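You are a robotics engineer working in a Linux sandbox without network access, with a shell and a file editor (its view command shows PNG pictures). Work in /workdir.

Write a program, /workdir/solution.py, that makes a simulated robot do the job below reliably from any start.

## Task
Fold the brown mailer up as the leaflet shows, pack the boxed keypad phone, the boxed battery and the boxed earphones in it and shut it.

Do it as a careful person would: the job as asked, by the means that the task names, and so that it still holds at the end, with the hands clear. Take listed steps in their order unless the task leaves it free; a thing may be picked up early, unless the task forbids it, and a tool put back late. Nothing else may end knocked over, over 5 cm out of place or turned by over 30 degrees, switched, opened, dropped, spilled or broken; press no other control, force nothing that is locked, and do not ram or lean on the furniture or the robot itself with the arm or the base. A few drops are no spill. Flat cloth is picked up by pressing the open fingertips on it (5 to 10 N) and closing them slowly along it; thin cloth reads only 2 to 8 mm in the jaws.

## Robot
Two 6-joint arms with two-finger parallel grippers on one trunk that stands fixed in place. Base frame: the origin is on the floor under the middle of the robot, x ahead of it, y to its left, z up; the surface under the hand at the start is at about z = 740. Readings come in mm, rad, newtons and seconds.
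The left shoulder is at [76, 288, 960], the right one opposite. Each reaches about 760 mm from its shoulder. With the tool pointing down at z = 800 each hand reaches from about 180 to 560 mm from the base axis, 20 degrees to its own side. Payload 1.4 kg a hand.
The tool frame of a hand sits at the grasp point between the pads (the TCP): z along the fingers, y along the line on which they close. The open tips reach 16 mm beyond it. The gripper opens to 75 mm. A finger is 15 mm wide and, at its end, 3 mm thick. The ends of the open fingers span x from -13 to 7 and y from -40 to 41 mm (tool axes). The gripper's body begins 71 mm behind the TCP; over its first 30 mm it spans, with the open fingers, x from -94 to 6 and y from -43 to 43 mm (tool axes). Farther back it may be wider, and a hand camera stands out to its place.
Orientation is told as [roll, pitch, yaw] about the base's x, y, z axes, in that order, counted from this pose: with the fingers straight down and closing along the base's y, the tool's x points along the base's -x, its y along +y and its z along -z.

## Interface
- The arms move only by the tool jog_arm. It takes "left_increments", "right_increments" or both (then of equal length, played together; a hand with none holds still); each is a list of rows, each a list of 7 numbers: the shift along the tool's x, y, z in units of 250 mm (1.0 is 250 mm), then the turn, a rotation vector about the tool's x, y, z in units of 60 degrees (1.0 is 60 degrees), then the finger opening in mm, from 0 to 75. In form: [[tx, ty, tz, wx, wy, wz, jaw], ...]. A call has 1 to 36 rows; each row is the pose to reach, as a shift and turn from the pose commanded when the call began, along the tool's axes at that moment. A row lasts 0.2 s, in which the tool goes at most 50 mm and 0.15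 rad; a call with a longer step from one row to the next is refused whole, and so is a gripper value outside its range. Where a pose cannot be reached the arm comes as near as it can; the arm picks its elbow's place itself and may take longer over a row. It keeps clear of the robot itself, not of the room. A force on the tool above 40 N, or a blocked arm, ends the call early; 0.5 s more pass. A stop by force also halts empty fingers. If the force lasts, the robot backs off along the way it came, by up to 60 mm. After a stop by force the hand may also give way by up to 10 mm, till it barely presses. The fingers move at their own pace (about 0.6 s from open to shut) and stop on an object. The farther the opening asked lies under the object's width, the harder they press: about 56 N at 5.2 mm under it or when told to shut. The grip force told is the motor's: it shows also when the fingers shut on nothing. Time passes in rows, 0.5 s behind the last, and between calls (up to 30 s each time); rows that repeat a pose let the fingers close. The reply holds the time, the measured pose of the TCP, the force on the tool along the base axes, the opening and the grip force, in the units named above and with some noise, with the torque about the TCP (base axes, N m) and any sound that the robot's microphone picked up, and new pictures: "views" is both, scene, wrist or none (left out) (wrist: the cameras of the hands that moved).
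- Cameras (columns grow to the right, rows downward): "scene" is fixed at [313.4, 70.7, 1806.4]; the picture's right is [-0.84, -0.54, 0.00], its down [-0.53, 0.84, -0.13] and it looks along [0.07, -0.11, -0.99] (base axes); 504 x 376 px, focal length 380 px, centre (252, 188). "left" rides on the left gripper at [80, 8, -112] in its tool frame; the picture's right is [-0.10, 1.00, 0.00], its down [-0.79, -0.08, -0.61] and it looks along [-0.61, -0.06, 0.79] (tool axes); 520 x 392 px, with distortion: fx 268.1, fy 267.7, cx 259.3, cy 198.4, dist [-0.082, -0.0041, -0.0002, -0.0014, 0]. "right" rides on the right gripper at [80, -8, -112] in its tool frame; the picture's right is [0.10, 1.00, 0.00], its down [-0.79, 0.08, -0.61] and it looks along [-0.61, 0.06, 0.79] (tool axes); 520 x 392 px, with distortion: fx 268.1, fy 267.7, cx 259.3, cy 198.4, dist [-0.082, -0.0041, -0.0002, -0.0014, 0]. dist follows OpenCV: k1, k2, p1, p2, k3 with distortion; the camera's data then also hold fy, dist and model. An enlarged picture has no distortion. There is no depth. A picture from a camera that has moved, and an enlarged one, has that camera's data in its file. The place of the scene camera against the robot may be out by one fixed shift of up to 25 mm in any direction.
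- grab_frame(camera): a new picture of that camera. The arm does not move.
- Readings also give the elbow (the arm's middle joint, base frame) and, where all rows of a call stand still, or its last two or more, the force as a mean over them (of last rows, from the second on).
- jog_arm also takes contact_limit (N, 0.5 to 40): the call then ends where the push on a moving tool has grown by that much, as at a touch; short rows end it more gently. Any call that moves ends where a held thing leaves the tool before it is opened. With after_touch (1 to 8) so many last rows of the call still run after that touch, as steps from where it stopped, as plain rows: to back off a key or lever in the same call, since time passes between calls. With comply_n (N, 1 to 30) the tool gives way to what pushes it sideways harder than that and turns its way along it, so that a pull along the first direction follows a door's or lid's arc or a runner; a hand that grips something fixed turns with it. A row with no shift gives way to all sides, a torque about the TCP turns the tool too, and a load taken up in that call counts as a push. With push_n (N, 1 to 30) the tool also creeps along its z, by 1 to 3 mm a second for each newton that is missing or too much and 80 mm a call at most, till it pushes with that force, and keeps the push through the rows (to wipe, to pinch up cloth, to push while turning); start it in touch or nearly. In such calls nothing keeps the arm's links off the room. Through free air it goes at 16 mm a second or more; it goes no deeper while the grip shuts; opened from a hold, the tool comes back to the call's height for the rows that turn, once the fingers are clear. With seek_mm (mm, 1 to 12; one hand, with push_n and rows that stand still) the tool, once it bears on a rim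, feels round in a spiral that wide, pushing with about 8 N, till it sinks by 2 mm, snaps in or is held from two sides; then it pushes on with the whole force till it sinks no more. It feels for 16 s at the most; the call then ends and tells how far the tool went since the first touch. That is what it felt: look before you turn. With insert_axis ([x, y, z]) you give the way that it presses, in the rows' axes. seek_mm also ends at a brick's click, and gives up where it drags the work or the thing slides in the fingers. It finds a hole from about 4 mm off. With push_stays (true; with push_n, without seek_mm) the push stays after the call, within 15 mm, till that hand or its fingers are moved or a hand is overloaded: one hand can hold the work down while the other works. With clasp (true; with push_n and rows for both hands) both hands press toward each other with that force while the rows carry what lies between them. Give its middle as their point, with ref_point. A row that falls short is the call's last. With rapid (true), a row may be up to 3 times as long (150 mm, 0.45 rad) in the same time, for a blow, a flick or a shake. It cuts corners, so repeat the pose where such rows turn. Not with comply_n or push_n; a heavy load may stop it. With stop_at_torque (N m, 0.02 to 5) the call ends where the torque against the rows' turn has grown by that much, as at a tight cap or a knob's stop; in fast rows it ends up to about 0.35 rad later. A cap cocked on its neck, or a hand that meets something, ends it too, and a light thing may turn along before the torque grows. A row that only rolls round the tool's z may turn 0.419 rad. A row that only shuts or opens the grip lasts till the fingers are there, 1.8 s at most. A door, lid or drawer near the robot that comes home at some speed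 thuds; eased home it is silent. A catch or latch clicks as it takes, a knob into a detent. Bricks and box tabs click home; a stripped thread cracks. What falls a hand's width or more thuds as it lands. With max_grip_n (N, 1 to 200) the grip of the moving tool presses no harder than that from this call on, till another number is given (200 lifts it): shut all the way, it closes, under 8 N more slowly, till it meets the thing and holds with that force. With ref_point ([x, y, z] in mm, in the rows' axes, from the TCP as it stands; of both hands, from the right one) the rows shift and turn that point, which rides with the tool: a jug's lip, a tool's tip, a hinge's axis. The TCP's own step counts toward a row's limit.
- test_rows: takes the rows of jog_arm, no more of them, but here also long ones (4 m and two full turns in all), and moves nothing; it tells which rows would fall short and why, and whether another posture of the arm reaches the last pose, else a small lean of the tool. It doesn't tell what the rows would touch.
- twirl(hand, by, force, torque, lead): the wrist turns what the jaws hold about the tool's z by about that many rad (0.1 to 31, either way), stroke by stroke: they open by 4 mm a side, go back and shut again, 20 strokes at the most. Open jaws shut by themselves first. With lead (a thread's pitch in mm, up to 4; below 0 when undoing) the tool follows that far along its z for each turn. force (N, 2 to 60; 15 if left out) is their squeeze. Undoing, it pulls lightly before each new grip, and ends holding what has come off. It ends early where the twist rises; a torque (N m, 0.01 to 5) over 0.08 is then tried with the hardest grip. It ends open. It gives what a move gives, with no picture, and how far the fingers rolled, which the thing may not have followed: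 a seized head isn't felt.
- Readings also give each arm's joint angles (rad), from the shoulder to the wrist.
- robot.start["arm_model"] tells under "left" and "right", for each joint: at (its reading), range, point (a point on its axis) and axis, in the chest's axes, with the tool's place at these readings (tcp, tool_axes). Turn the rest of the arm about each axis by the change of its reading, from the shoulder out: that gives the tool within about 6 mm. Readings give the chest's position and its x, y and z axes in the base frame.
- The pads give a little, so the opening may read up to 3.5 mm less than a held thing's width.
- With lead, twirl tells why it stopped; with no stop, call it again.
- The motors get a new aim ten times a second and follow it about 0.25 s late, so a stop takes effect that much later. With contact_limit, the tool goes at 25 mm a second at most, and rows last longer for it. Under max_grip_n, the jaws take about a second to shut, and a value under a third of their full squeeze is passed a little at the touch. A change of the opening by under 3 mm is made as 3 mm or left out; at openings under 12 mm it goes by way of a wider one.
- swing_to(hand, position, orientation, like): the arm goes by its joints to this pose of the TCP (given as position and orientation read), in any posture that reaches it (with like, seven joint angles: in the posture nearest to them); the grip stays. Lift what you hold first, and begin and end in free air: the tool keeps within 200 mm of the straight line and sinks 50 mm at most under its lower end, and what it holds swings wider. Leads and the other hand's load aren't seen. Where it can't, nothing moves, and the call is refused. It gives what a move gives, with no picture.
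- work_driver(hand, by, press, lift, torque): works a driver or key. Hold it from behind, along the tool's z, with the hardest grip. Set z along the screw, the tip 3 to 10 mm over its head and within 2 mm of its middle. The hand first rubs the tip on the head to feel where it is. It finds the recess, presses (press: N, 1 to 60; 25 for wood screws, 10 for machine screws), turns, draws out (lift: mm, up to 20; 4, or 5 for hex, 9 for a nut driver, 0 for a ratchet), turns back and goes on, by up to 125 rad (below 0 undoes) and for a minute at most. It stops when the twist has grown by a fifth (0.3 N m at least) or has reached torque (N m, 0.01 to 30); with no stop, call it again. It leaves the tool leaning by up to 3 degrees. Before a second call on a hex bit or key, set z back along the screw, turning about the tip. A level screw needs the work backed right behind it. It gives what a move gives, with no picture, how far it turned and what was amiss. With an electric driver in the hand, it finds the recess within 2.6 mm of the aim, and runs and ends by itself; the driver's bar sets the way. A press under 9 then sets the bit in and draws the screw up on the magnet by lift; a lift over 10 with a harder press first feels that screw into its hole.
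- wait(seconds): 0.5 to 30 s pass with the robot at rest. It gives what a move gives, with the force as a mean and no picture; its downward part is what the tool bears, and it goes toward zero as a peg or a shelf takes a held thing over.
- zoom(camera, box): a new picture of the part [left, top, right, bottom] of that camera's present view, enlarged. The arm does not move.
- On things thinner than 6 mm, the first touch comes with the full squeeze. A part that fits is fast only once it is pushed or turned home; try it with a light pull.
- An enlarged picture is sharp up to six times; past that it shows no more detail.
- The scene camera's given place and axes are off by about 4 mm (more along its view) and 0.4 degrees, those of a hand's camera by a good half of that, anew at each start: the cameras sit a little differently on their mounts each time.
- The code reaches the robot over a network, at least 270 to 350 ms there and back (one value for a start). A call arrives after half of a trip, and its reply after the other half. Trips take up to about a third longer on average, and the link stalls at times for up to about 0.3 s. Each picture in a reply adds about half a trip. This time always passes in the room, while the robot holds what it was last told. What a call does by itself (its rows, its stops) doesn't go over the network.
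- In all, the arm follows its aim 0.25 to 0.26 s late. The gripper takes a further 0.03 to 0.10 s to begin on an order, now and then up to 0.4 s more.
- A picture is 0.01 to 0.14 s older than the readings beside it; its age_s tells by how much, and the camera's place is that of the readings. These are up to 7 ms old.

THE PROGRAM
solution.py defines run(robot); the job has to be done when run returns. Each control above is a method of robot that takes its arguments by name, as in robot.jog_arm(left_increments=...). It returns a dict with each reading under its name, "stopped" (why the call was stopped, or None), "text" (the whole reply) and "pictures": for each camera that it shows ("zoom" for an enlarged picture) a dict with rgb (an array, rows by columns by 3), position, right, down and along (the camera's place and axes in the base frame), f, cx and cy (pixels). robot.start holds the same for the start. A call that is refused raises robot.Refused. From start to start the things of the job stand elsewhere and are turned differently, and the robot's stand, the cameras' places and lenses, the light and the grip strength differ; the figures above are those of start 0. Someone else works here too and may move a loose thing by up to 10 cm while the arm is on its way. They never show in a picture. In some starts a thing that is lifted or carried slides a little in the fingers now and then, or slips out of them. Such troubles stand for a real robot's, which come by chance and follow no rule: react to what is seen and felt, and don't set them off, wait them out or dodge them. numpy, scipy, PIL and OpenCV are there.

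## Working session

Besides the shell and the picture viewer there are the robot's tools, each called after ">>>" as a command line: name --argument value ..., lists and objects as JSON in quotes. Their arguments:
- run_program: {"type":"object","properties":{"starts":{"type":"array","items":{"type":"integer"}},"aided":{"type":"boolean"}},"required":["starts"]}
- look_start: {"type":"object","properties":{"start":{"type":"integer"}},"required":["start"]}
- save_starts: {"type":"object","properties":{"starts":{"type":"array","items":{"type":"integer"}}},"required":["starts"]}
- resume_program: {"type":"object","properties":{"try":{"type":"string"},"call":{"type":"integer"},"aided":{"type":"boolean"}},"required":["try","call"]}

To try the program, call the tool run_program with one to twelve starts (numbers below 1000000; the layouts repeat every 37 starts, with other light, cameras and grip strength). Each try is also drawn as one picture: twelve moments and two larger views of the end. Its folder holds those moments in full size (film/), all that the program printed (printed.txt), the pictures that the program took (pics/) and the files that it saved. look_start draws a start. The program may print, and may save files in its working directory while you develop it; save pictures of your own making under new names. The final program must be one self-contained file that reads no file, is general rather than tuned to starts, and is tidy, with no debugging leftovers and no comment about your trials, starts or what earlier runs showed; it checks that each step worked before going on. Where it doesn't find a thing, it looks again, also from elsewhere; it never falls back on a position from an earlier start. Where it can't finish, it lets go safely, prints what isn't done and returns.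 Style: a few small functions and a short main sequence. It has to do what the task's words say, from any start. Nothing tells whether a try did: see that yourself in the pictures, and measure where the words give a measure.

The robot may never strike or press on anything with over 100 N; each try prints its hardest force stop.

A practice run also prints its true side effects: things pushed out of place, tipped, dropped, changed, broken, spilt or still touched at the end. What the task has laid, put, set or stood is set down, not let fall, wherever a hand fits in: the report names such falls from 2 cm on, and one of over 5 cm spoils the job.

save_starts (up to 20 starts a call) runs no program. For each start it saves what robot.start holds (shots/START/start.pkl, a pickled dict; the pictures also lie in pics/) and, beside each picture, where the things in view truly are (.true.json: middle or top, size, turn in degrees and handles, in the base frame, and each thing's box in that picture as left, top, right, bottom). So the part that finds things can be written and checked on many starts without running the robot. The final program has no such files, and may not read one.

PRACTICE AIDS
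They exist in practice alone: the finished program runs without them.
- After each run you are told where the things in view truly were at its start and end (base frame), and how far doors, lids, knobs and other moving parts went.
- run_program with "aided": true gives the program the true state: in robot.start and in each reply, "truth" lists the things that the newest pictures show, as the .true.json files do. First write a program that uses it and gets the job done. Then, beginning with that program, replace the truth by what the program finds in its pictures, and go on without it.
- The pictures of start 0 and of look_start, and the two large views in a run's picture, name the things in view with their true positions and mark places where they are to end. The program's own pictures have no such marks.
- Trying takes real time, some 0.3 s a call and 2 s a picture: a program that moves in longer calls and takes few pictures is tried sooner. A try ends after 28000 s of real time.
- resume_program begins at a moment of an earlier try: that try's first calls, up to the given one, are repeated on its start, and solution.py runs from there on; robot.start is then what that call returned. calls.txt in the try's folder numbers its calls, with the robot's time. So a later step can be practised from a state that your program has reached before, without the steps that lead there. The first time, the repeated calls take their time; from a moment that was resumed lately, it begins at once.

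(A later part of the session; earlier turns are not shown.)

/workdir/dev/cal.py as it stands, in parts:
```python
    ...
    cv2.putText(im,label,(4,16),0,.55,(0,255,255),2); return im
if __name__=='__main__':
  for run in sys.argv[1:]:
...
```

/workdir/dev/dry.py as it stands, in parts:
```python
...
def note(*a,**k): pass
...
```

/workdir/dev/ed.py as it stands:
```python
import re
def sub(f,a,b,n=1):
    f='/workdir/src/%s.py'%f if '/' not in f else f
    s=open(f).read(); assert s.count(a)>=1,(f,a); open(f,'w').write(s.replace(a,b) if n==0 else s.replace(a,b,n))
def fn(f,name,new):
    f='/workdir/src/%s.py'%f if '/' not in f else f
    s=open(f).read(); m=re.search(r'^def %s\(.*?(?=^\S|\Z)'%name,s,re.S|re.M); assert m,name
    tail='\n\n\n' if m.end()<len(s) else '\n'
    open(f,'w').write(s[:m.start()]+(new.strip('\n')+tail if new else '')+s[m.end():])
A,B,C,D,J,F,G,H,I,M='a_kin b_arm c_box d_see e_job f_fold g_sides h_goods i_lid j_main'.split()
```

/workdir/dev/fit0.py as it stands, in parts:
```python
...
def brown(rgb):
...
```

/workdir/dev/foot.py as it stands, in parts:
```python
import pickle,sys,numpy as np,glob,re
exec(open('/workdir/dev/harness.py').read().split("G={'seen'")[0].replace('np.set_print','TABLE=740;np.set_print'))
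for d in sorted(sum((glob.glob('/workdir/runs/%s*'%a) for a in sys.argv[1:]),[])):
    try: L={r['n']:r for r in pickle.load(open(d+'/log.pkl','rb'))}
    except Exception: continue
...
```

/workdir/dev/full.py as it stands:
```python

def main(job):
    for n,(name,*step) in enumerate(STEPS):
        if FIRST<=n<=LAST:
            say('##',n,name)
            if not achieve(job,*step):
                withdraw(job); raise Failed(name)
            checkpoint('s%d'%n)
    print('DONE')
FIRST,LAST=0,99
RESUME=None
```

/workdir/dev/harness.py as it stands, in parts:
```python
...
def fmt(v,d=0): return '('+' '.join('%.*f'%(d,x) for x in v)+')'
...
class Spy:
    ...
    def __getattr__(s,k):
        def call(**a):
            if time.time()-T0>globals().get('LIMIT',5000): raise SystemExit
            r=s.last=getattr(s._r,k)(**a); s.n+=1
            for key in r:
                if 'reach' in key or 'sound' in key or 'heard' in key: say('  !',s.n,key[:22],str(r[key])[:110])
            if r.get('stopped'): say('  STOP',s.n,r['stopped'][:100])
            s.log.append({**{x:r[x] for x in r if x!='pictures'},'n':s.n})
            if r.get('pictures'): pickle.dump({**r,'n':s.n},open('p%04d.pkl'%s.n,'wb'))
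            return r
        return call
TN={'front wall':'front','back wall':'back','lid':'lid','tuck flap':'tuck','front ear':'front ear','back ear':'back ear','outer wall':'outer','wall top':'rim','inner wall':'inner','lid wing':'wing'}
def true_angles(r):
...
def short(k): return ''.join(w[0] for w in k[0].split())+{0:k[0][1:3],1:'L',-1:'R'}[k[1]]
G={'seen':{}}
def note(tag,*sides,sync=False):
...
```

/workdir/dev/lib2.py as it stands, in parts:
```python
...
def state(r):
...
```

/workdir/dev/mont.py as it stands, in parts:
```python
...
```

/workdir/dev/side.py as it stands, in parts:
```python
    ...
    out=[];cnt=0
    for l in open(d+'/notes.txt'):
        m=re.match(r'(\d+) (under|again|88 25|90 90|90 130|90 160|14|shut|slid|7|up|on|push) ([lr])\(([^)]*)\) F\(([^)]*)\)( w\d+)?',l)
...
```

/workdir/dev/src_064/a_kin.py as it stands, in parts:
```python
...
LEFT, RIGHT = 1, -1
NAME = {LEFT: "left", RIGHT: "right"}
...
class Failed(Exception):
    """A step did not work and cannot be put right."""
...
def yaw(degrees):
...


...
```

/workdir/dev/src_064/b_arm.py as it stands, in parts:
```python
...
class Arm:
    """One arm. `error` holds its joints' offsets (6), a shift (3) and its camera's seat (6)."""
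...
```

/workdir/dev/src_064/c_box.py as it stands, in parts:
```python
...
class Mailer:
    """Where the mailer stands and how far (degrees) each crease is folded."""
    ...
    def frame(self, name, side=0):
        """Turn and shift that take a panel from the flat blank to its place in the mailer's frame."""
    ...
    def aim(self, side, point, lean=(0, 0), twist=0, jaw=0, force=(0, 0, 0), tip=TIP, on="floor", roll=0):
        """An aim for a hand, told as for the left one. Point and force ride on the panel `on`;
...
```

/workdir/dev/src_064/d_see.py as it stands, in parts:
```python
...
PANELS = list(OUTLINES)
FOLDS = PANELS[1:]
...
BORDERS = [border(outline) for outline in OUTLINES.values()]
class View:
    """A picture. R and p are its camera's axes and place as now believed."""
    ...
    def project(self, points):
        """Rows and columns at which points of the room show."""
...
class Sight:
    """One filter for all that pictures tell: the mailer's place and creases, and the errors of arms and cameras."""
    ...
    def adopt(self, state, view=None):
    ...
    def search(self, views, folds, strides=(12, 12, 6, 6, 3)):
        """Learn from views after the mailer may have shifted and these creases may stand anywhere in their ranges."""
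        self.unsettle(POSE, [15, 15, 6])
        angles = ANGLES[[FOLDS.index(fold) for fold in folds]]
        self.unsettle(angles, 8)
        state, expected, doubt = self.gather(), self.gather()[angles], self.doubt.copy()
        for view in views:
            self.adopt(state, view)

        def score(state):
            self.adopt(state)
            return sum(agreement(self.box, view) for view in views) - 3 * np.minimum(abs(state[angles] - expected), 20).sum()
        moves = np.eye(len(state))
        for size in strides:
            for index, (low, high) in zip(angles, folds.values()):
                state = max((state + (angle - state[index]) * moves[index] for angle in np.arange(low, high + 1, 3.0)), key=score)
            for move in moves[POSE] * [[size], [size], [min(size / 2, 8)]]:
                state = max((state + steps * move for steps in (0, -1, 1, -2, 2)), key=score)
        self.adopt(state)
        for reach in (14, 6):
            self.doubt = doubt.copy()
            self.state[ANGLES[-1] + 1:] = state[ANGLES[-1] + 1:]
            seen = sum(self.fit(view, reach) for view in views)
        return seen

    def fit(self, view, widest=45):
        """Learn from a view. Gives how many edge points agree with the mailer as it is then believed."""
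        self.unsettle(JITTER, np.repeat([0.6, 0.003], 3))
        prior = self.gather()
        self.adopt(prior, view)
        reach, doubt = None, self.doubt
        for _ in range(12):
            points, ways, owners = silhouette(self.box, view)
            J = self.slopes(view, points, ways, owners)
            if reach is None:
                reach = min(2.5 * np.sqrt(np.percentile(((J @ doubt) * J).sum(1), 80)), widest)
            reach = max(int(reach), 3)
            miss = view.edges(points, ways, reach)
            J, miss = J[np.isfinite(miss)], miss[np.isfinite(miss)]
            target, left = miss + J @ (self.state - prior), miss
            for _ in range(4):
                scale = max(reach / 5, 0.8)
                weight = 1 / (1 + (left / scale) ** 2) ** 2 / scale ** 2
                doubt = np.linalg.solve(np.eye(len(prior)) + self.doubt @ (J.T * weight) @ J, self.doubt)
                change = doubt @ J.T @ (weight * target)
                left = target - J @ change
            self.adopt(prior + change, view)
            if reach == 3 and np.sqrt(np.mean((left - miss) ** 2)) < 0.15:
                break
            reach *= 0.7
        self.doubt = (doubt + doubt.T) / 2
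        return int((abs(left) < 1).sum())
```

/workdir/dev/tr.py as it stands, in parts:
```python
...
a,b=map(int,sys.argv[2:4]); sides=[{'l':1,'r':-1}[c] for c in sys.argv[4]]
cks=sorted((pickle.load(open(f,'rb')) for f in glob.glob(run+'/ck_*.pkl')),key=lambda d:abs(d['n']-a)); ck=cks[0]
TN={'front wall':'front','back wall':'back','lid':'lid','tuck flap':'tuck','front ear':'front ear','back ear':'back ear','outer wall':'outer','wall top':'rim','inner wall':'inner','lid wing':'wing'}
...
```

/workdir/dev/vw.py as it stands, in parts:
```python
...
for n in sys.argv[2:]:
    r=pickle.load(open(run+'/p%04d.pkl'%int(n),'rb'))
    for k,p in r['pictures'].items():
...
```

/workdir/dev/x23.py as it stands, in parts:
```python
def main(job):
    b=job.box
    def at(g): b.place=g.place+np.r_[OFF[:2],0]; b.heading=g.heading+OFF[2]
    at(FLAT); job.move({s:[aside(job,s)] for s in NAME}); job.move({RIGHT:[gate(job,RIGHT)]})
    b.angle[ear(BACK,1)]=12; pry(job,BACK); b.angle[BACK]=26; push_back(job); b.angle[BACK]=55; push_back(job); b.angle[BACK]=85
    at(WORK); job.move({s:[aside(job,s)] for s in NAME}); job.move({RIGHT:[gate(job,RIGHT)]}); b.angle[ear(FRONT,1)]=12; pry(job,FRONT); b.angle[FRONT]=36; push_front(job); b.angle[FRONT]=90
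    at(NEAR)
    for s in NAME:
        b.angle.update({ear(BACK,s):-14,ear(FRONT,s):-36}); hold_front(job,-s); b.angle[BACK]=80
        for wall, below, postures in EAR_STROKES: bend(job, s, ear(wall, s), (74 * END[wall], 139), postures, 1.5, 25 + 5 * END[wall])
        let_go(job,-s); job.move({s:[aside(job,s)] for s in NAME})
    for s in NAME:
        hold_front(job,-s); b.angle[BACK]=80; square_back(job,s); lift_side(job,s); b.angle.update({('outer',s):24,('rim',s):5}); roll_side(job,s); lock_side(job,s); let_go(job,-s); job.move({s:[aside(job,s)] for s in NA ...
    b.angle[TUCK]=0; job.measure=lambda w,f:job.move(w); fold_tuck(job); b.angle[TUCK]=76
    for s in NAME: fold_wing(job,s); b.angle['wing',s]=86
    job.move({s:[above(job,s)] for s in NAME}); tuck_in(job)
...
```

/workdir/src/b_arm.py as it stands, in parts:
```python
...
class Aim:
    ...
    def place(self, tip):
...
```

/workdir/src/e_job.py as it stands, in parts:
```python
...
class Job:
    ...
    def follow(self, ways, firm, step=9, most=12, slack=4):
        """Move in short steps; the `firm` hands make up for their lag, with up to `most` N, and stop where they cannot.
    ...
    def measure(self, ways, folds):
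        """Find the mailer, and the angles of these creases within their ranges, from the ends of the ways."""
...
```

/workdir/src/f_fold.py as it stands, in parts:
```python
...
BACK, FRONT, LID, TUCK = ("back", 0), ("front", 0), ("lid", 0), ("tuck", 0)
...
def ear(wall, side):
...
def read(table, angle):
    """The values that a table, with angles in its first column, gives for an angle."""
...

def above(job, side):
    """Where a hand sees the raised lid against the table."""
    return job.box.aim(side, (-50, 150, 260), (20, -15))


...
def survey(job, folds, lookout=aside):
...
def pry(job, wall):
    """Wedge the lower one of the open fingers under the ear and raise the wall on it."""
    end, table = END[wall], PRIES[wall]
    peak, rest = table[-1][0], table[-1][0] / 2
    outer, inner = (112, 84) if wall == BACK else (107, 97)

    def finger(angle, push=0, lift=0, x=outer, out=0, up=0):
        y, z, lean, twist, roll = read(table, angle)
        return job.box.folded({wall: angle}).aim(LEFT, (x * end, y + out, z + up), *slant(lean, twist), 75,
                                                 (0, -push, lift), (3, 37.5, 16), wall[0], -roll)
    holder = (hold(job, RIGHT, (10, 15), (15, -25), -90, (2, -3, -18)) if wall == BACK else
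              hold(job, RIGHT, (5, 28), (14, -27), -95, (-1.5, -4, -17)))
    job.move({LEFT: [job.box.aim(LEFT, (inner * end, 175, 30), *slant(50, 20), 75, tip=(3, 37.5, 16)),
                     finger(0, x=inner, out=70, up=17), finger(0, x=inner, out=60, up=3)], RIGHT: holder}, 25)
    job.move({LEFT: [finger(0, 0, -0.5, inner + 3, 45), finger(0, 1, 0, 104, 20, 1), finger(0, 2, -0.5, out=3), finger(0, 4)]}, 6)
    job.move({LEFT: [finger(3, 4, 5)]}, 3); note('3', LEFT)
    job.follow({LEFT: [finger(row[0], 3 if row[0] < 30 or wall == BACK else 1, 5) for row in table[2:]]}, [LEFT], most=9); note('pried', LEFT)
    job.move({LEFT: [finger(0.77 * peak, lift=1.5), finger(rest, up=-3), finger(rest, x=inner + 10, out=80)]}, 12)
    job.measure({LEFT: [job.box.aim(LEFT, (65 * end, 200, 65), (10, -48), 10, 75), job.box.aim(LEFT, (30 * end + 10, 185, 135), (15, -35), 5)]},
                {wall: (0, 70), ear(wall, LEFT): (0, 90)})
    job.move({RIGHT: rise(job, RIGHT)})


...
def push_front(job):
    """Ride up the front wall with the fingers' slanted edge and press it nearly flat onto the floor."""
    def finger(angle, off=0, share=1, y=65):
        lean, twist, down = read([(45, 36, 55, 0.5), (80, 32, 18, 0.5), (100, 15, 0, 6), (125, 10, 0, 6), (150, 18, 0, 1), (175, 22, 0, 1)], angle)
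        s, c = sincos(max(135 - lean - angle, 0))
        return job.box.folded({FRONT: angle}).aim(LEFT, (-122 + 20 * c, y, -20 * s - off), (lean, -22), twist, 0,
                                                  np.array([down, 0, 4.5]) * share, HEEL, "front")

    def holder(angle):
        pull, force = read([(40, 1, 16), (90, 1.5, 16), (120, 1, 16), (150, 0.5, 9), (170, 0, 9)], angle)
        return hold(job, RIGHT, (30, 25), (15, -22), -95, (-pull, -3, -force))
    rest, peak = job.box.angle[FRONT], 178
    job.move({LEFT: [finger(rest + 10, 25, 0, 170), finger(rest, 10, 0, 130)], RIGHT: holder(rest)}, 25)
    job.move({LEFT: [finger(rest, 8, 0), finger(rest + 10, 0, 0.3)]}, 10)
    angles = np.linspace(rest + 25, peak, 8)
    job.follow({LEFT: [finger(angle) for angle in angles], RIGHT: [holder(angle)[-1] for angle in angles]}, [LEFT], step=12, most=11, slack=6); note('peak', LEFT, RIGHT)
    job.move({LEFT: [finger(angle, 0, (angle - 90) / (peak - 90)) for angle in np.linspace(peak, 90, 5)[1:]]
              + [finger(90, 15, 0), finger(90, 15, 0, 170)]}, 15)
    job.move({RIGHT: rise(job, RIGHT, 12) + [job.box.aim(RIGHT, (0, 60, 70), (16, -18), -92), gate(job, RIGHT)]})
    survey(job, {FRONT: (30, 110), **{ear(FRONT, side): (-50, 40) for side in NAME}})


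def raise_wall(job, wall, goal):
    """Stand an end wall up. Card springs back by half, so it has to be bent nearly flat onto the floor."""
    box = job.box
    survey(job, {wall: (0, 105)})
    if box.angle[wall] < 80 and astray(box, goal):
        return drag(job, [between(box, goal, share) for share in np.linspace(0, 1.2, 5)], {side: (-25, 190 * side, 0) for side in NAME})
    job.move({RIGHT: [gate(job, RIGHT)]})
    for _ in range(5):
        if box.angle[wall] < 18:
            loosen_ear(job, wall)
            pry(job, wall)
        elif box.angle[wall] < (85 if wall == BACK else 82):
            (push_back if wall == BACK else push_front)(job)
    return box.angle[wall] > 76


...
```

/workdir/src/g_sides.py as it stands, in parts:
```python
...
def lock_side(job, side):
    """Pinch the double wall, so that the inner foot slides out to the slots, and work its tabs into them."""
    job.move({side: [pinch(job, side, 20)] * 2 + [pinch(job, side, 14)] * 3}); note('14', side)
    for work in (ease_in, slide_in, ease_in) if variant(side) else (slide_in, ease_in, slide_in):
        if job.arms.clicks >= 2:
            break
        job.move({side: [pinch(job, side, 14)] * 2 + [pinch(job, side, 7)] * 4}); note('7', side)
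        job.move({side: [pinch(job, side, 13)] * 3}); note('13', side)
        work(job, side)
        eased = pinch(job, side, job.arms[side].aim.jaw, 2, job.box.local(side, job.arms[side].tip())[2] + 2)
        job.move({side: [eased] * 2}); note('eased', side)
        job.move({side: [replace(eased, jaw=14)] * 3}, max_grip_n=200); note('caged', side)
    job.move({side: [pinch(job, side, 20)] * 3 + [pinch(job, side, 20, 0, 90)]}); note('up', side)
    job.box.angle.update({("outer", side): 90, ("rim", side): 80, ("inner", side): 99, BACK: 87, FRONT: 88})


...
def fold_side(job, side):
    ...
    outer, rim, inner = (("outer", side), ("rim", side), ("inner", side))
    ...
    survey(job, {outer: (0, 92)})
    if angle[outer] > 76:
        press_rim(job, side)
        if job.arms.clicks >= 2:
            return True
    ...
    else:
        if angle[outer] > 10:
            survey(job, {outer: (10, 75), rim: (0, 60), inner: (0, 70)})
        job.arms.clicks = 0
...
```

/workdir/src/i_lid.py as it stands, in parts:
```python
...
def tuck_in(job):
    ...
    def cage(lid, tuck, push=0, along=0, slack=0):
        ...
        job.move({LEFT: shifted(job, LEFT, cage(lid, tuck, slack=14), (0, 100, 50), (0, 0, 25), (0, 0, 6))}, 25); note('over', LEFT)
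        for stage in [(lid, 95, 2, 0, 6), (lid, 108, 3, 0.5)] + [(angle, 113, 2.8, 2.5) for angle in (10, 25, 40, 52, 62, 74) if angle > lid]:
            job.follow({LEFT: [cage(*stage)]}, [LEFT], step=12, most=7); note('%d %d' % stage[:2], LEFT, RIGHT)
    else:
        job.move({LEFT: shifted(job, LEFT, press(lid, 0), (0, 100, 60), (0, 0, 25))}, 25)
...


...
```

View /workdir/dev/a.png

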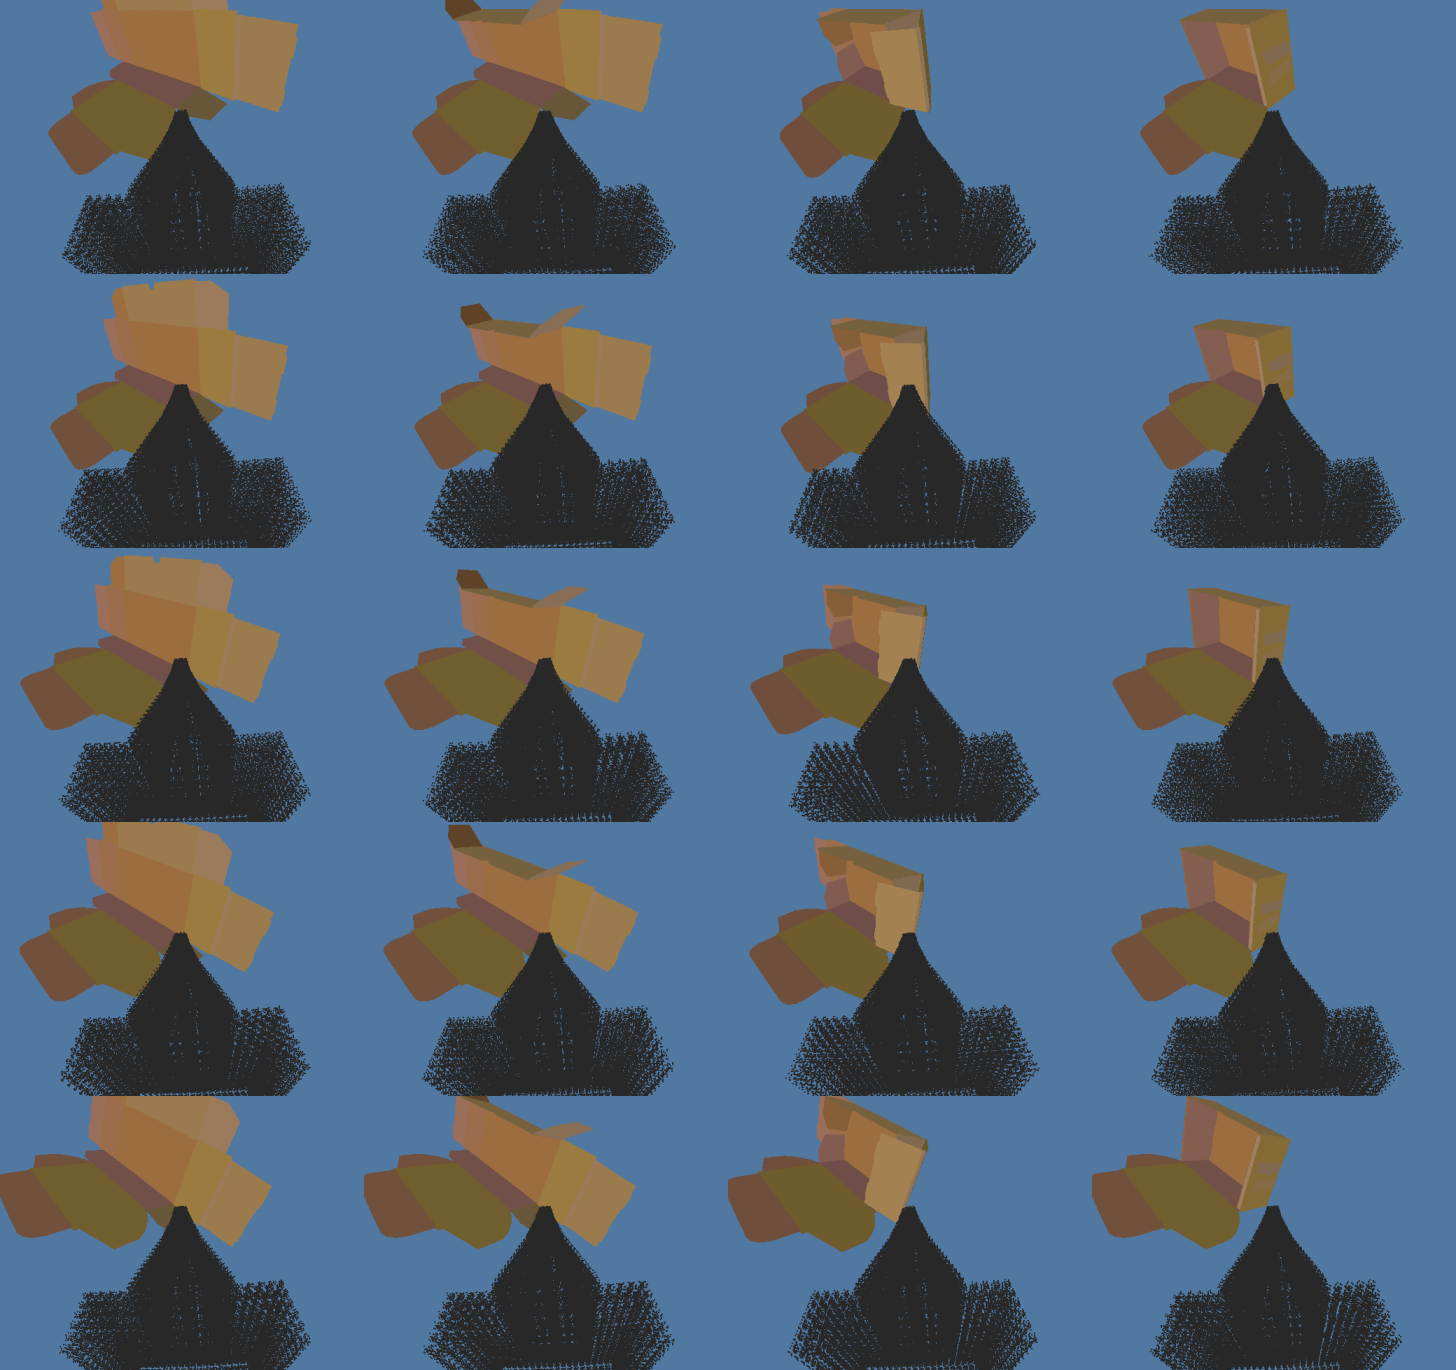

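```bash
cd /workdir; cat > dev/resee.py <<'E'
# python dev/resee.py RUN starts... : replay the surveys offline; prior = truth + offset
import sys,glob,pickle,re; sys.path.insert(0,'/workdir/dev')
from dry import *
import dry as D
src=open('/workdir/dev/harness.py').read(); exec(src[src.index('TN={'):src.index("G={'seen'")])
KEY={short(k):k for k in FOLDS}
RANGE={'front':(0,105),'back':(15,110),'lid':(-10,92),'tuck':(0,110),'front ear':(-50,100),'back ear':(-50,100),'outer':(0,92),'rim':(0,60),'inner':(0,70),'wing':(0,100)}
def cases(run):
    L={r['n']:r for r in pickle.load(open(run+'/log.pkl','rb'))}; cur={}; st={}
    for n in sorted(L): cur.update(true_angles(L[n])); st[n]=dict(cur)
    cks=[pickle.load(open(f,'rb')) for f in glob.glob(run+'/ck_*.pkl')]; pose=None
    for l in open(run+'/notes.txt'):
        m=re.match(r'(\d+)  see (\d+) \(([^)]*)\) (\S+) (/\([^)]*\) \S+)? ?(.*)',l)
        if not m: continue
        n=int(m[1]); r=pickle.load(open(run+'/p%04d.pkl'%n,'rb')); new=[*map(float,m[3].split()),float(m[4])]
        folds=[KEY[w.split('=')[0]] for w in m[6].split()]
        if 'zoom' not in r['pictures'] and int(m[2])>40 and folds: yield n,r,min(cks,key=lambda d:abs(d['n']-n)),pose or new,new,folds,st[n]
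        pose=new
def replay(r,ck,pose,folds,T,off):
    class A: pass
    arms=A(); arms.arm={s:Arm(s,r) for s in NAME}; box=Mailer(*pose); box.angle.update(T)
    for f in folds: box.angle[f]+=off
    S=Sight(arms,box); S.state,S.doubt=(x.copy() for x in ck['sight'])
    views=[View(r['pictures'][NAME[s]],arms.arm[s]) for s in NAME if NAME[s] in r['pictures']]
    return S.search(views,{f:RANGE[f[0]] for f in folds}),box
if __name__=='__main__':
    if os.environ.get('PATCH'): exec(open(os.environ['PATCH']).read(),vars(D))
    for s in sys.argv[2:]:
        out=[]
        for n,r,ck,pose,new,folds,T in cases('/workdir/runs/%s_start%s'%(sys.argv[1],s)):
            seen,box=replay(r,ck,pose,folds,T,float(os.environ.get('O',0)))
            bad=['%s%.0f/%.0f'%(short(f),box.angle[f],T.get(f,0)) for f in folds if abs(box.angle[f]-T.get(f,0))>6]
            d=np.linalg.norm(box.place[:2]-new[:2])
            out.append('%d:%s'%(n,','.join(bad+['p%.0f'%d]*int(d>3)) or 'ok'))
        print(s,' '.join(out),flush=True)
E
cat > /tmp/p1.py <<'E'
def agreement(box, view):
    mask = np.zeros(view.brown.shape, np.uint8)
    for panel, (flat, _) in zip(PANELS, BORDERS):
        R, p = box.frame(*panel)
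        rows, columns = view.project((flat[::2] @ R.T + p) @ yaw(box.heading).T + box.place)
        cv2.fillPoly(mask, [np.int32(np.clip(np.c_[columns, rows], -2000, 2000))], 1)
    if not hasattr(view,'card'):
        w=view.warmth[mask>0]; w0=np.median(w[w>.25]) if (w>.25).any() else .45
        view.card=np.interp(view.warmth-w0,[-0.55,-0.3,-0.16,-0.07,0.15,0.25],[-1,-0.1,-0.2,1,1,-0.5])
    return view.card[mask > 0].sum()
E
time (python dev/resee.py 064 56 71 > /tmp/o0.txt 2>&1 & PATCH=/tmp/p1.py python dev/resee.py 064 56 71 > /tmp/o1.txt 2>&1; wait); cat /tmp/o0.txt; echo; cat /tmp/o1.txt
```

```text
56 35:ok 42:ok 59:ok 77:ok 107:ok 132:ok 134:fro48/0 137:ok 150:ok 157:feL-44/14 164:feL-50/33 171:feL-50/37 178:feL-50/38 190:ok 203:ok 216:ok 229:ok 242:ok
71 48:ok 51:ok 58:ok 77:ok 95:ok 122:ok 146:beR-32/-14 148:ok 151:p3 158:ok 187:ok 231:ok 232:ok 237:ok 284:ok 285:ok 289:ok 338:ok 339:ok 343:ok 359:ok 397:ok 403:ok 407:ok 421:ok 461:ok 514:ok 534:ok 553:ok 554:ok 558:ok 580:ok 581:ok 585:ok 602:ok 603:ok 638:ok

56 35:ok 42:ok 59:ok 77:ok 107:ok 132:ok 134:fro27/0 137:ok 150:ok 157:ok 164:ok 171:ok 178:ok 190:ok 203:ok 216:ok 229:ok 242:ok
71 48:ok 51:ok 58:ok 77:ok 95:ok 122:ok 146:beR-32/-14 148:ok 151:p3 158:ok 187:ok 231:ok 232:ok 237:ok 284:ok 285:ok 289:ok 338:ok 339:ok 343:ok 359:ok 397:ok 403:ok 407:ok 421:ok 461:ok 514:ok 534:ok 553:ok 554:ok 558:ok 580:ok 581:ok 585:ok 602:ok 603:ok 638:ok
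real	1m36.614s
user	3m10.425s
sys	0m0.703s
```

```bash
cd /workdir/dev; cat > /tmp/e.py <<'E'
from ed import *
fn(D,'agreement','''
def covered(box, view):
    """The pixels of a view that the mailer would cover."""
    mask = np.zeros(view.brown.shape, np.uint8)
    for panel, (flat, _) in zip(PANELS, BORDERS):
        R, p = box.frame(*panel)
        rows, columns = view.project((flat[::2] @ R.T + p) @ yaw(box.heading).T + box.place)
        cv2.fillPoly(mask, [np.int32(np.clip(np.c_[columns, rows], -2000, 2000))], 1)
    return mask > 0


def likeness(box, view):
    """For each pixel, from -1 to 1, how much it looks like the card that shows where the mailer is believed to be."""
    card = np.median(np.r_[0.45, view.warmth[covered(box, view) & (view.warmth > 0.25)]])
    return np.interp(view.warmth - card, [-0.55, -0.3, -0.16, -0.07, 0.15, 0.25], [-1, -0.1, -0.2, 1, 1, -0.5])
''')
sub(D,'''            self.adopt(state, view)

        def score(state):
            self.adopt(state)
            return sum(agreement(self.box, view) for view in views) - 3 * np.minimum(abs(state[angles] - expected), 20).sum()
''','''            self.adopt(state, view)
        cards = [likeness(self.box, view) for view in views]

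        def score(state):
            self.adopt(state)
            agreement = sum(card[covered(self.box, view)].sum() for card, view in zip(cards, views))
            return agreement - 3 * np.minimum(abs(state[angles] - expected), 20).sum()
''')
sub(D,"if reach == 3 and np.sqrt(np.mean((left - miss) ** 2)) < 0.15:","if reach == 3 and np.linalg.norm(left - miss) <= 0.15 * np.sqrt(len(miss)):")
sub(F,'''def above(job, side):''','''def before(job, side):
    """Where a hand sees the whole front wall."""
    return job.box.aim(side, (-50, 200, 140), (0, -45))


def above(job, side):''')
sub(F,"survey(job, {FRONT: (30, 110), **{ear(FRONT, side): (-50, 40) for side in NAME}})","survey(job, {FRONT: (30, 110), **{ear(FRONT, side): (-50, 40) for side in NAME}}, before)")
sub(F,"survey(job, {wall: (0, 105)})","survey(job, {wall: (0, 105)}, aside if wall == BACK else before)")
sub(J,"before","overall",0)
E
PYTHONPATH=. python /tmp/e.py; grep -n "overall\|before" ../src/*.py; cd ..; time (O=15 python dev/resee.py 064 68 54 > /tmp/o0.txt 2>&1 & O=-15 python dev/resee.py 064 42 49 > /tmp/o1.txt 2>&1; wait); cat /tmp/o0.txt; echo; cat /tmp/o1.txt; TR=30 ./dry x23 | grep -E "survey|measure|gap| m[-0]|dq" | sort | uniq
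```

```text
../src/e_job.py:84:        job.sight.fit(overall)
../src/e_job.py:88:    overall = job.overview(box.place, 340)
../src/e_job.py:89:    found = find_blank(overall)
../src/e_job.py:93:    if np.median(seen, 0).min() > 70 and job.sight.fit(job.overview(box.place, 340), 4) > 0.6 * job.sight.fit(overall, 4):
../src/f_fold.py:48:def before(job, side):
../src/f_fold.py:199:    survey(job, {FRONT: (30, 110), **{ear(FRONT, side): (-50, 40) for side in NAME}}, before)
../src/f_fold.py:205:    survey(job, {wall: (0, 105)}, aside if wall == BACK else before)
68 23:ok 30:ok 44:ok 62:ok 93:ok 95:ok 98:fro10/0 105:ok 134:ok 181:ok 182:ok 187:ok 236:feL74/80 237:ok 241:ok 290:ok 291:ok 295:ok 311:ok 349:ok 355:ok 359:ok 373:ok 413:oR83/90 459:ok 479:ok 480:ok 484:ok 507:ok 508:ok 512:ok 530:ok 531:ok
54 44:ok 51:ok 67:ok 85:ok 115:ok 117:ok 120:ok 127:ok 152:fro14/34,feL26/18 200:feR-27/-36 201:feL-43/-36 206:ok 255:ok 256:ok 260:ok 308:ok 309:ok 313:ok 329:ok 364:ok 375:ok 376:ok 381:ok 433:ok 434:rL44/28,iL51/68 438:ok 472:ok 473:rL16/28,iL77/69 477:ok 536:ok 537:ok 541:ok 579:p3 580:rL54/28,iL43/70 585:ok 644:ok 645:ok 649:ok

42 54:ok 61:ok 82:ok 100:ok 128:ok 130:ok 133:ok 140:ok 154:ok 157:ok 182:fro55/38,feL5/17 228:ok 229:ok 234:ok 283:feL74/82 284:ok 288:ok 337:feR66/81 338:ok 342:ok 359:ok 399:p5 405:ok 409:ok 423:ok 462:ok 473:ok 484:oR71/51,p5 485:oR73/51,rR90/56 490:p3 529:ok 540:ok 551:ok 562:ok
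49 40:ok 47:ok 61:ok 79:ok 106:ok 108:ok 111:p3 114:ok 121:ok 145:fro54/35,feL6/23 192:ok 193:feL-44/-37 198:ok 247:feL71/81 248:ok 252:ok 301:feR64/82 302:ok 306:ok 322:ok 356:ok 357:oL79/51,rL31/44,iL52/64 361:ok 389:ok 390:rL37/44,iL72/66,p3 394:ok 442:ok 443:oL81/51,rL6/20,iL66/81,p4 447:ok 478:ok 479:oL76/51,rL5/26,iL67/81,p5 483:ok 531:ok 532:oL65/51,rL6/15,p4 536:ok 569:ok 570:oL81/51,rL4/25,iL66/81 574:ok 601:ok 602:oL74/51,rL13/27,iL66/81,p5 606:ok
bend:226 l m0.16[1:q3+0]
bend:226 l m0.17[0:q6+0]
bend:226 r m0.09[0:q6+0]
bend:226 r m0.14[1:q3+0]
bend:227 l m0.17[0:q3+0] l.tip-feL=-10@0
bend:227 r m0.15[0:q3+0] r.tip-feR=-10@0
push_back:171 r m-0.97[0:trunk+3]
push_front:192 l m0.19[0:q3+0]
push_front:195 gap15[8,15]@7 r.body-fro=2@4 l.tip-fro=-5@7
push_front:196 gap18[8,15]@0
tuck_in:64 r dq0.16 r.body-bac=1@0 r.body-lid=1@0 r.body-beR=3@0 r.body-oR=3@0 r.body-wR=3@0
real	2m10.828s
user	4m15.730s
sys	0m0.770s
```

```bash
cd /workdir; cat > /tmp/t.py <<'E'
import sys; sys.path.insert(0,'/workdir/dev'); sys.argv=sys.argv[:2]
from resee import *
new=D.likeness; old=lambda box,view:np.clip((view.warmth-.15)/.3,-1,1)
RANGE.update({'front':(0,70),'front ear':(0,90)})
for s in (37,38,42,46,49,54,57,68,71)[int(sys.argv[1])::2]:
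    for n,r,ck,pose,nw,folds,T in cases('/workdir/runs/064_start%d'%s):
        out=[]
        if folds==[FRONT,ear(FRONT,1)]: prior={FRONT:0,ear(FRONT,1):12}
        elif len(folds)==1 and folds[0][0]=='outer' and 30<T.get(folds[0],0)<75: k=folds[0][1]; prior={('outer',k):90,('rim',k):80,('inner',k):99}
        else: continue
        for L in (old,new):
            D.likeness=L; seen,box=replay(r,ck,pose,folds,{**T,**prior},0); out.append(' '.join('%.0f'%box.angle[f] for f in folds))
        print(s,n,[short(f) for f in folds],'true',[T.get(f) for f in folds],'old',out[0],'new',out[1],flush=True)
E
python /tmp/t.py 0 > /tmp/o0.txt & python /tmp/t.py 1 > /tmp/o1.txt; wait; cat /tmp/o0.txt /tmp/o1.txt; python dev/vw.py 064:42 182 484 ; cp dev/a.png dev/b.png;  python dev/vw.py 064:49 145 357 443; python - <<'E'
import cv2,numpy as np
cv2.imwrite('/workdir/dev/a.png',np.vstack([cv2.imread('/workdir/dev/b.png'),cv2.imread('/workdir/dev/a.png')]))
E
```

```text
37 204 ['fro', 'feL'] true [35.4, 21.3] old 37 19 new 37 19
37 475 ['oL'] true [50.5] old 48 new 48
37 527 ['oL'] true [50.8] old 53 new 53
37 566 ['oL'] true [51.1] old 54 new 54
37 601 ['oL'] true [51.2] old 54 new 54
37 637 ['oL'] true [50.9] old 49 new 49
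37 672 ['oL'] true [51.1] old 54 new 54
37 707 ['oL'] true [51.1] old 55 new 55
42 182 ['fro', 'feL'] true [37.7, 16.9] old 39 14 new 39 14
42 484 ['oR'] true [51.3] old 74 new 74
49 145 ['fro', 'feL'] true [35.3, 23.3] old 41 18 new 41 18
49 356 ['oL'] true [50.7] old 48 new 48
49 389 ['oL'] true [50.8] old 48 new 48
49 442 ['oL'] true [51.3] old 51 new 53
49 478 ['oL'] true [51.2] old 56 new 55
49 531 ['oL'] true [51.0] old 55 new 55
49 569 ['oL'] true [51.2] old 48 new 48
49 601 ['oL'] true [51.3] old 51 new 51
57 164 ['fro', 'feL'] true [37.0, 22.4] old 54 9 new 54 9
57 373 ['oL'] true [50.9] old 70 new 70
57 433 ['oL'] true [50.4] old 51 new 51
57 470 ['oL'] true [51.5] old 49 new 49
57 509 ['oL'] true [51.5] old 52 new 49
57 548 ['oL'] true [51.5] old 49 new 49
57 587 ['oL'] true [51.5] old 49 new 49
57 629 ['oL'] true [51.5] old 49 new 49
71 187 ['fro', 'feL'] true [34.6, 17.6] old 36 15 new 36 15
38 153 ['fro', 'feL'] true [38.3, 16.7] old 39 14 new 39 14
38 370 ['oL'] true [50.5] old 49 new 49
38 427 ['oL'] true [50.0] old 48 new 48
38 468 ['oL'] true [51.1] old 48 new 48
38 505 ['oL'] true [51.3] old 51 new 51
38 543 ['oL'] true [51.3] old 50 new 50
38 584 ['oL'] true [51.3] old 51 new 51
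38 620 ['oL'] true [51.4] old 54 new 54
46 159 ['fro', 'feL'] true [38.1, 22.3] old 49 13 new 49 13
46 375 ['oL'] true [47.9] old 47 new 47
46 436 ['oL'] true [39.5] old 38 new 38
46 490 ['oL'] true [51.1] old 49 new 49
46 595 ['oL'] true [37.7] old 36 new 36
46 651 ['oL'] true [38.3] old 37 new 37
54 152 ['fro', 'feL'] true [34.4, 17.5] old 33 17 new 33 17
54 375 ['oL'] true [41.4] old 41 new 41
54 433 ['oL'] true [50.1] old 49 new 49
54 472 ['oL'] true [51.3] old 55 new 55
54 536 ['oL'] true [40.1] old 39 new 39
54 579 ['oL'] true [51.5] old 55 new 55
54 644 ['oL'] true [40.3] old 39 new 39
68 134 ['fro', 'feL'] true [34.3, 20.4] old 34 18 new 35 18
```

View /workdir/dev/a.png

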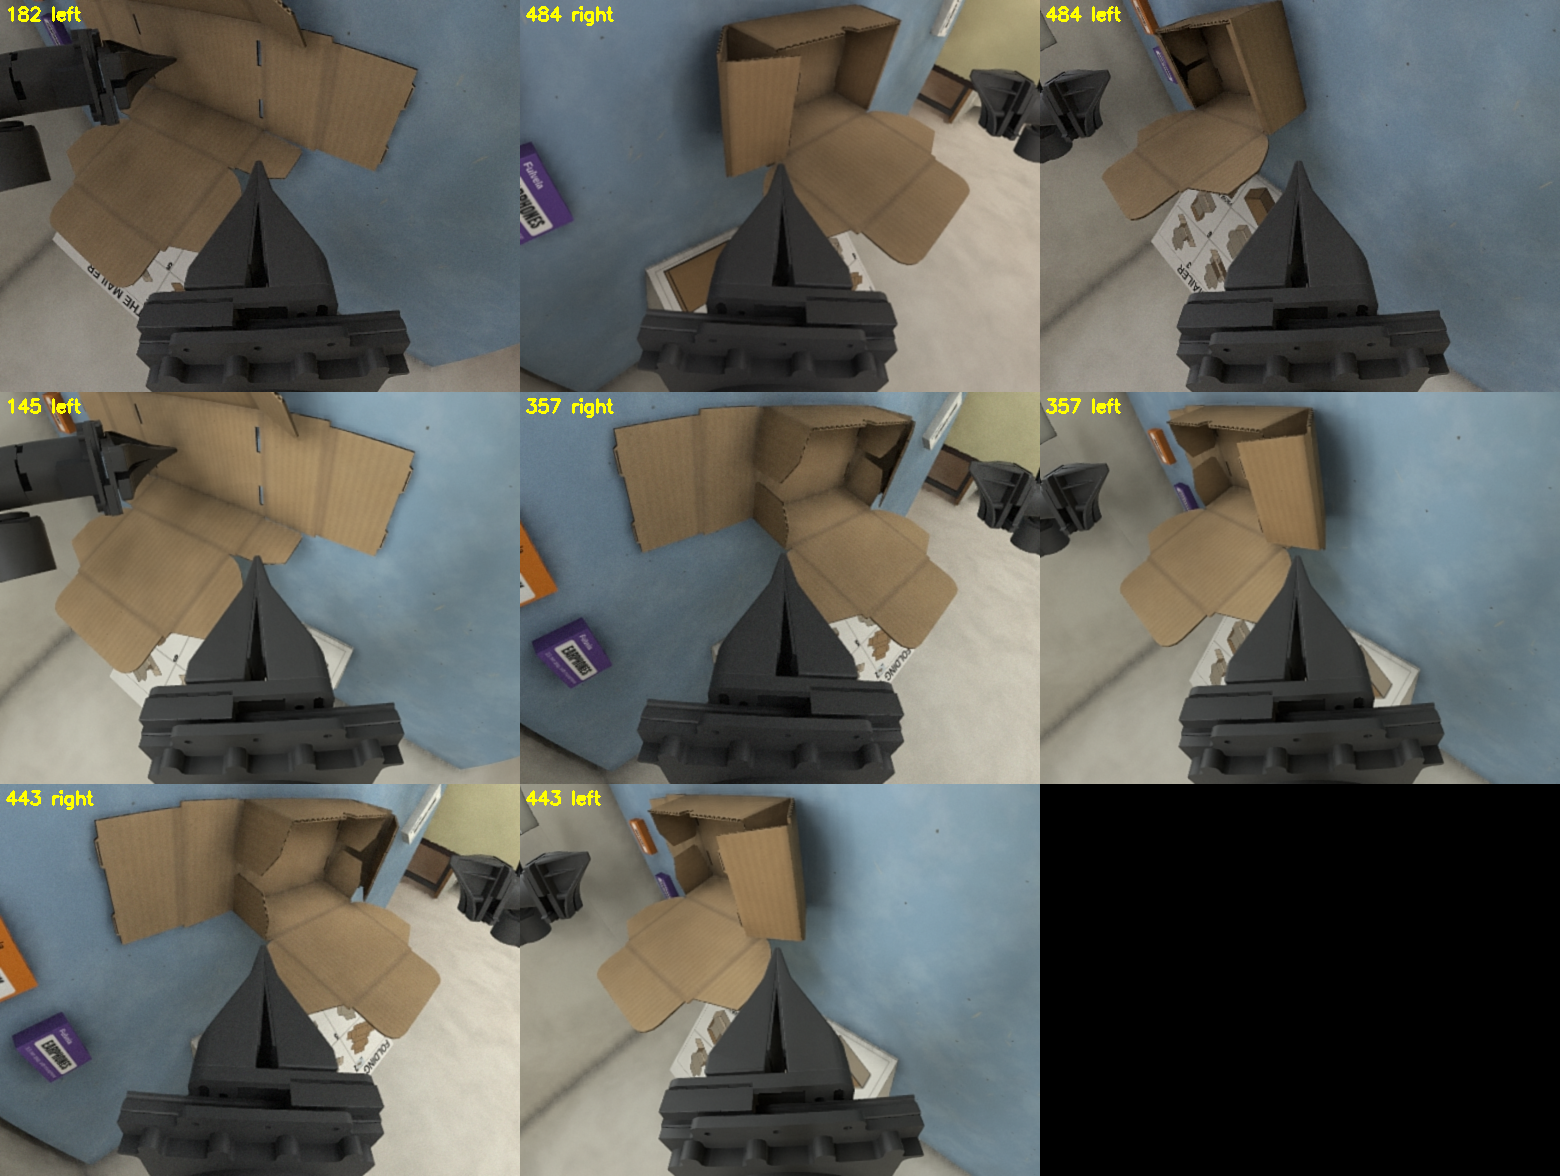

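```bash
cd /workdir/dev; cat > /tmp/e.py <<'E'
from ed import *
sub(F,'''    job.measure({LEFT: [job.box.aim(LEFT, (65 * end, 200, 65), (10, -48), 10, 75), job.box.aim(LEFT, (30 * end + 10, 185, 135), (15, -35), 5)]},
                {wall: (0, 70), ear(wall, LEFT): (0, 90)})
''','''    lookout = job.box.aim(LEFT, (40, 185, 135), (15, -35), 5) if wall == BACK else before(job, LEFT)
    job.measure({LEFT: [job.box.aim(LEFT, (65 * end, 200, 65), (10, -48), 10, 75), lookout]}, {wall: (0, 70), ear(wall, LEFT): (0, 90)})
''')
sub(G,'''    job.box.angle.update({("outer", side): 90, ("rim", side): 80, ("inner", side): 99, BACK: 87, FRONT: 88})
''','''    job.box.angle.update({("outer", side): 90, ("rim", side): 50, ("inner", side): 63, BACK: 87, FRONT: 88})
''')
sub(G,'''    if angle[outer] > 76:
''','''    if angle[outer] > 76:
        angle.update({outer: 90, rim: 80, inner: 99})
''')
sub(G,'''        if angle[outer] > 10:
            survey(job, {outer: (10, 75), rim: (0, 60), inner: (0, 70)})''','''        if angle[outer] + angle[inner] > 10:
            survey(job, {outer: (0, 75), rim: (0, 60), inner: (0, 75)})''')
sub('/workdir/dev/x23.py',"lock_side(job,s);","lock_side(job,s); b.angle.update({('rim',s):80,('inner',s):99});")
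E
PYTHONPATH=. python /tmp/e.py; cd ..; TR=30 ./dry x23 | grep -vE "lock_side|ease_in|slide_in|hold_front|let_go|bend" | sort | uniq; cat > /tmp/t.py <<'E'
import sys; sys.path.insert(0,'/workdir/dev'); sys.argv=sys.argv[:2]
from resee import *
for s in (42,46,54,57,68,71)[int(sys.argv[1])::2]:
    c=0
    for n,r,ck,pose,nw,folds,T in cases('/workdir/runs/064_start%d'%s):
        if len(folds)==1 and folds[0][0]=='outer' and 30<T.get(folds[0],0) and c<4: k=folds[0][1]; prior={('outer',k):90,('rim',k):50,('inner',k):63}; c+=T[folds[0]]<80
        else: continue
        seen,box=replay(r,ck,pose,folds,{**T,**prior},0)
        print(s,n,[short(f) for f in folds],'true',[T.get(f) for f in folds],'%.0f'%box.angle[folds[0]],fmt(box.place[:2]-nw[:2],1),flush=True)
E
python /tmp/t.py 0 > /tmp/o0.txt & python /tmp/t.py 1 > /tmp/o1.txt; wait; cat /tmp/o0.txt /tmp/o1.txt
```

```text
fold_tuck:26 r.fing-wR=-14@2
fold_tuck:30 r.tip-lid=-10@0 r.fing-wR=-22@0
pry:137 l.fing-beL=-8@1
pry:137 l.fing-feL=-7@2
pry:138 l.tip-beL=-6@0
pry:138 l.tip-feL=-6@0
pry:139 l.tip-beL=-13@2
pry:139 l.tip-feL=-13@2
pry:140 l.tip-beL=-13@1
pry:140 l.tip-feL=-10@1
push_back:169 l.body-table=5@0
push_back:171 r m-0.97[0:trunk+3]
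push_front:192 l m0.19[0:q3+0]
push_front:195 gap15[8,15]@7 r.body-fro=2@4 l.tip-fro=-5@7
push_front:196 gap18[8,15]@0
rows 1894 aims 804
square_back:30 l.tip-wL=-7@0
square_back:30 r.tip-wR=-7@0
square_back:31 l.tip-wL=-7@0
square_back:31 r.tip-wR=-7@0
tuck_in:63 r.body-bac=1@0 r.body-lid=0@0 r.body-beR=2@0 r.body-oR=3@0 r.body-wR=2@0
tuck_in:64 r dq0.16 r.body-bac=1@0 r.body-lid=1@0 r.body-beR=3@0 r.body-oR=3@0 r.body-wR=3@0
tuck_in:73 r.body-bac=3@0 r.body-lid=4@0 r.body-beR=5@0 r.body-oR=5@0 r.body-wR=6@0
42 399 ['oL'] true [89.7] 89 (0.5 -4.4)
42 462 ['oR'] true [89.7] 90 (-2.2 -1.3)
42 473 ['oR'] true [89.7] 90 (0.2 -2.3)
42 484 ['oR'] true [51.3] 51 (0.2 -4.3)
42 529 ['oR'] true [89.9] 91 (1.7 -0.7)
42 540 ['oR'] true [89.9] 90 (1.1 -1.4)
42 551 ['oR'] true [89.8] 90 (1.1 -1.2)
42 562 ['oR'] true [89.7] 90 (1.1 -0.9)
54 364 ['oL'] true [89.6] 91 (0.1 -0.4)
54 375 ['oL'] true [41.4] 39 (1.2 -0.5)
54 433 ['oL'] true [50.1] 50 (0.3 -1.0)
54 472 ['oL'] true [51.3] 49 (0.2 -2.4)
54 536 ['oL'] true [40.1] 39 (0.0 -1.1)
68 349 ['oL'] true [89.6] 90 (1.7 -0.2)
68 413 ['oR'] true [89.6] 89 (-1.1 0.1)
46 364 ['oL'] true [89.6] 92 (0.3 -0.5)
46 375 ['oL'] true [47.9] 47 (2.1 -8.9)
46 436 ['oL'] true [39.5] 38 (0.0 -0.3)
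46 490 ['oL'] true [51.1] 50 (-0.1 -0.2)
46 595 ['oL'] true [37.7] 36 (-0.1 0.6)
57 373 ['oL'] true [50.9] 49 (-0.0 -0.4)
57 433 ['oL'] true [50.4] 49 (-1.3 -0.7)
57 470 ['oL'] true [51.5] 50 (1.7 -0.1)
57 509 ['oL'] true [51.5] 50 (0.2 0.2)
71 397 ['oL'] true [89.6] 91 (0.3 -0.4)
71 461 ['oR'] true [89.6] 90 (-0.7 -0.3)
```

```bash
cd /workdir/dev; cat > /tmp/e.py <<'E'
from ed import *
sub(I,'''        for stage in [(lid, 95, 2, 0, 6), (lid, 108, 3, 0.5)] + [(angle, 113, 2.8, 2.5) for angle in (10, 25, 40, 52, 62, 74) if angle > lid]:
            job.follow({LEFT: [cage(*stage)]}, [LEFT], step=12, most=7); note('%d %d' % stage[:2], LEFT, RIGHT)
''','''        if not job.follow({LEFT: [cage(lid, 95, 2, 0, 6), cage(lid, 108, 3, 0.5)]}, [LEFT], step=12, most=7):
            raise Failed("the fingers do not get round the tuck flap")
        for angle in (10, 25, 40, 52, 62, 74):
            if angle > lid:
                job.follow({LEFT: [cage(angle, 113, 2.8, 2.5)]}, [LEFT], step=12, most=7); note('%d' % angle, LEFT, RIGHT)
''')
E
PYTHONPATH=. python /tmp/e.py; cd ..; TR=30 ./dry x23 | tail -4; sed -i 's/^RESUME=None/RESUME=None\nLIMIT=5400/' dev/full.py; ./mk full; cp -r src dev/src_065
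```

```text
tuck_in:63 r.body-bac=1@0 r.body-lid=0@0 r.body-beR=2@0 r.body-oR=3@0 r.body-wR=2@0
tuck_in:64 r dq0.16 r.body-bac=1@0 r.body-lid=1@0 r.body-beR=3@0 r.body-oR=3@0 r.body-wR=3@0
tuck_in:76 r.body-bac=3@0 r.body-lid=4@0 r.body-beR=5@0 r.body-oR=5@0 r.body-wR=6@0
rows 1894 aims 804
```

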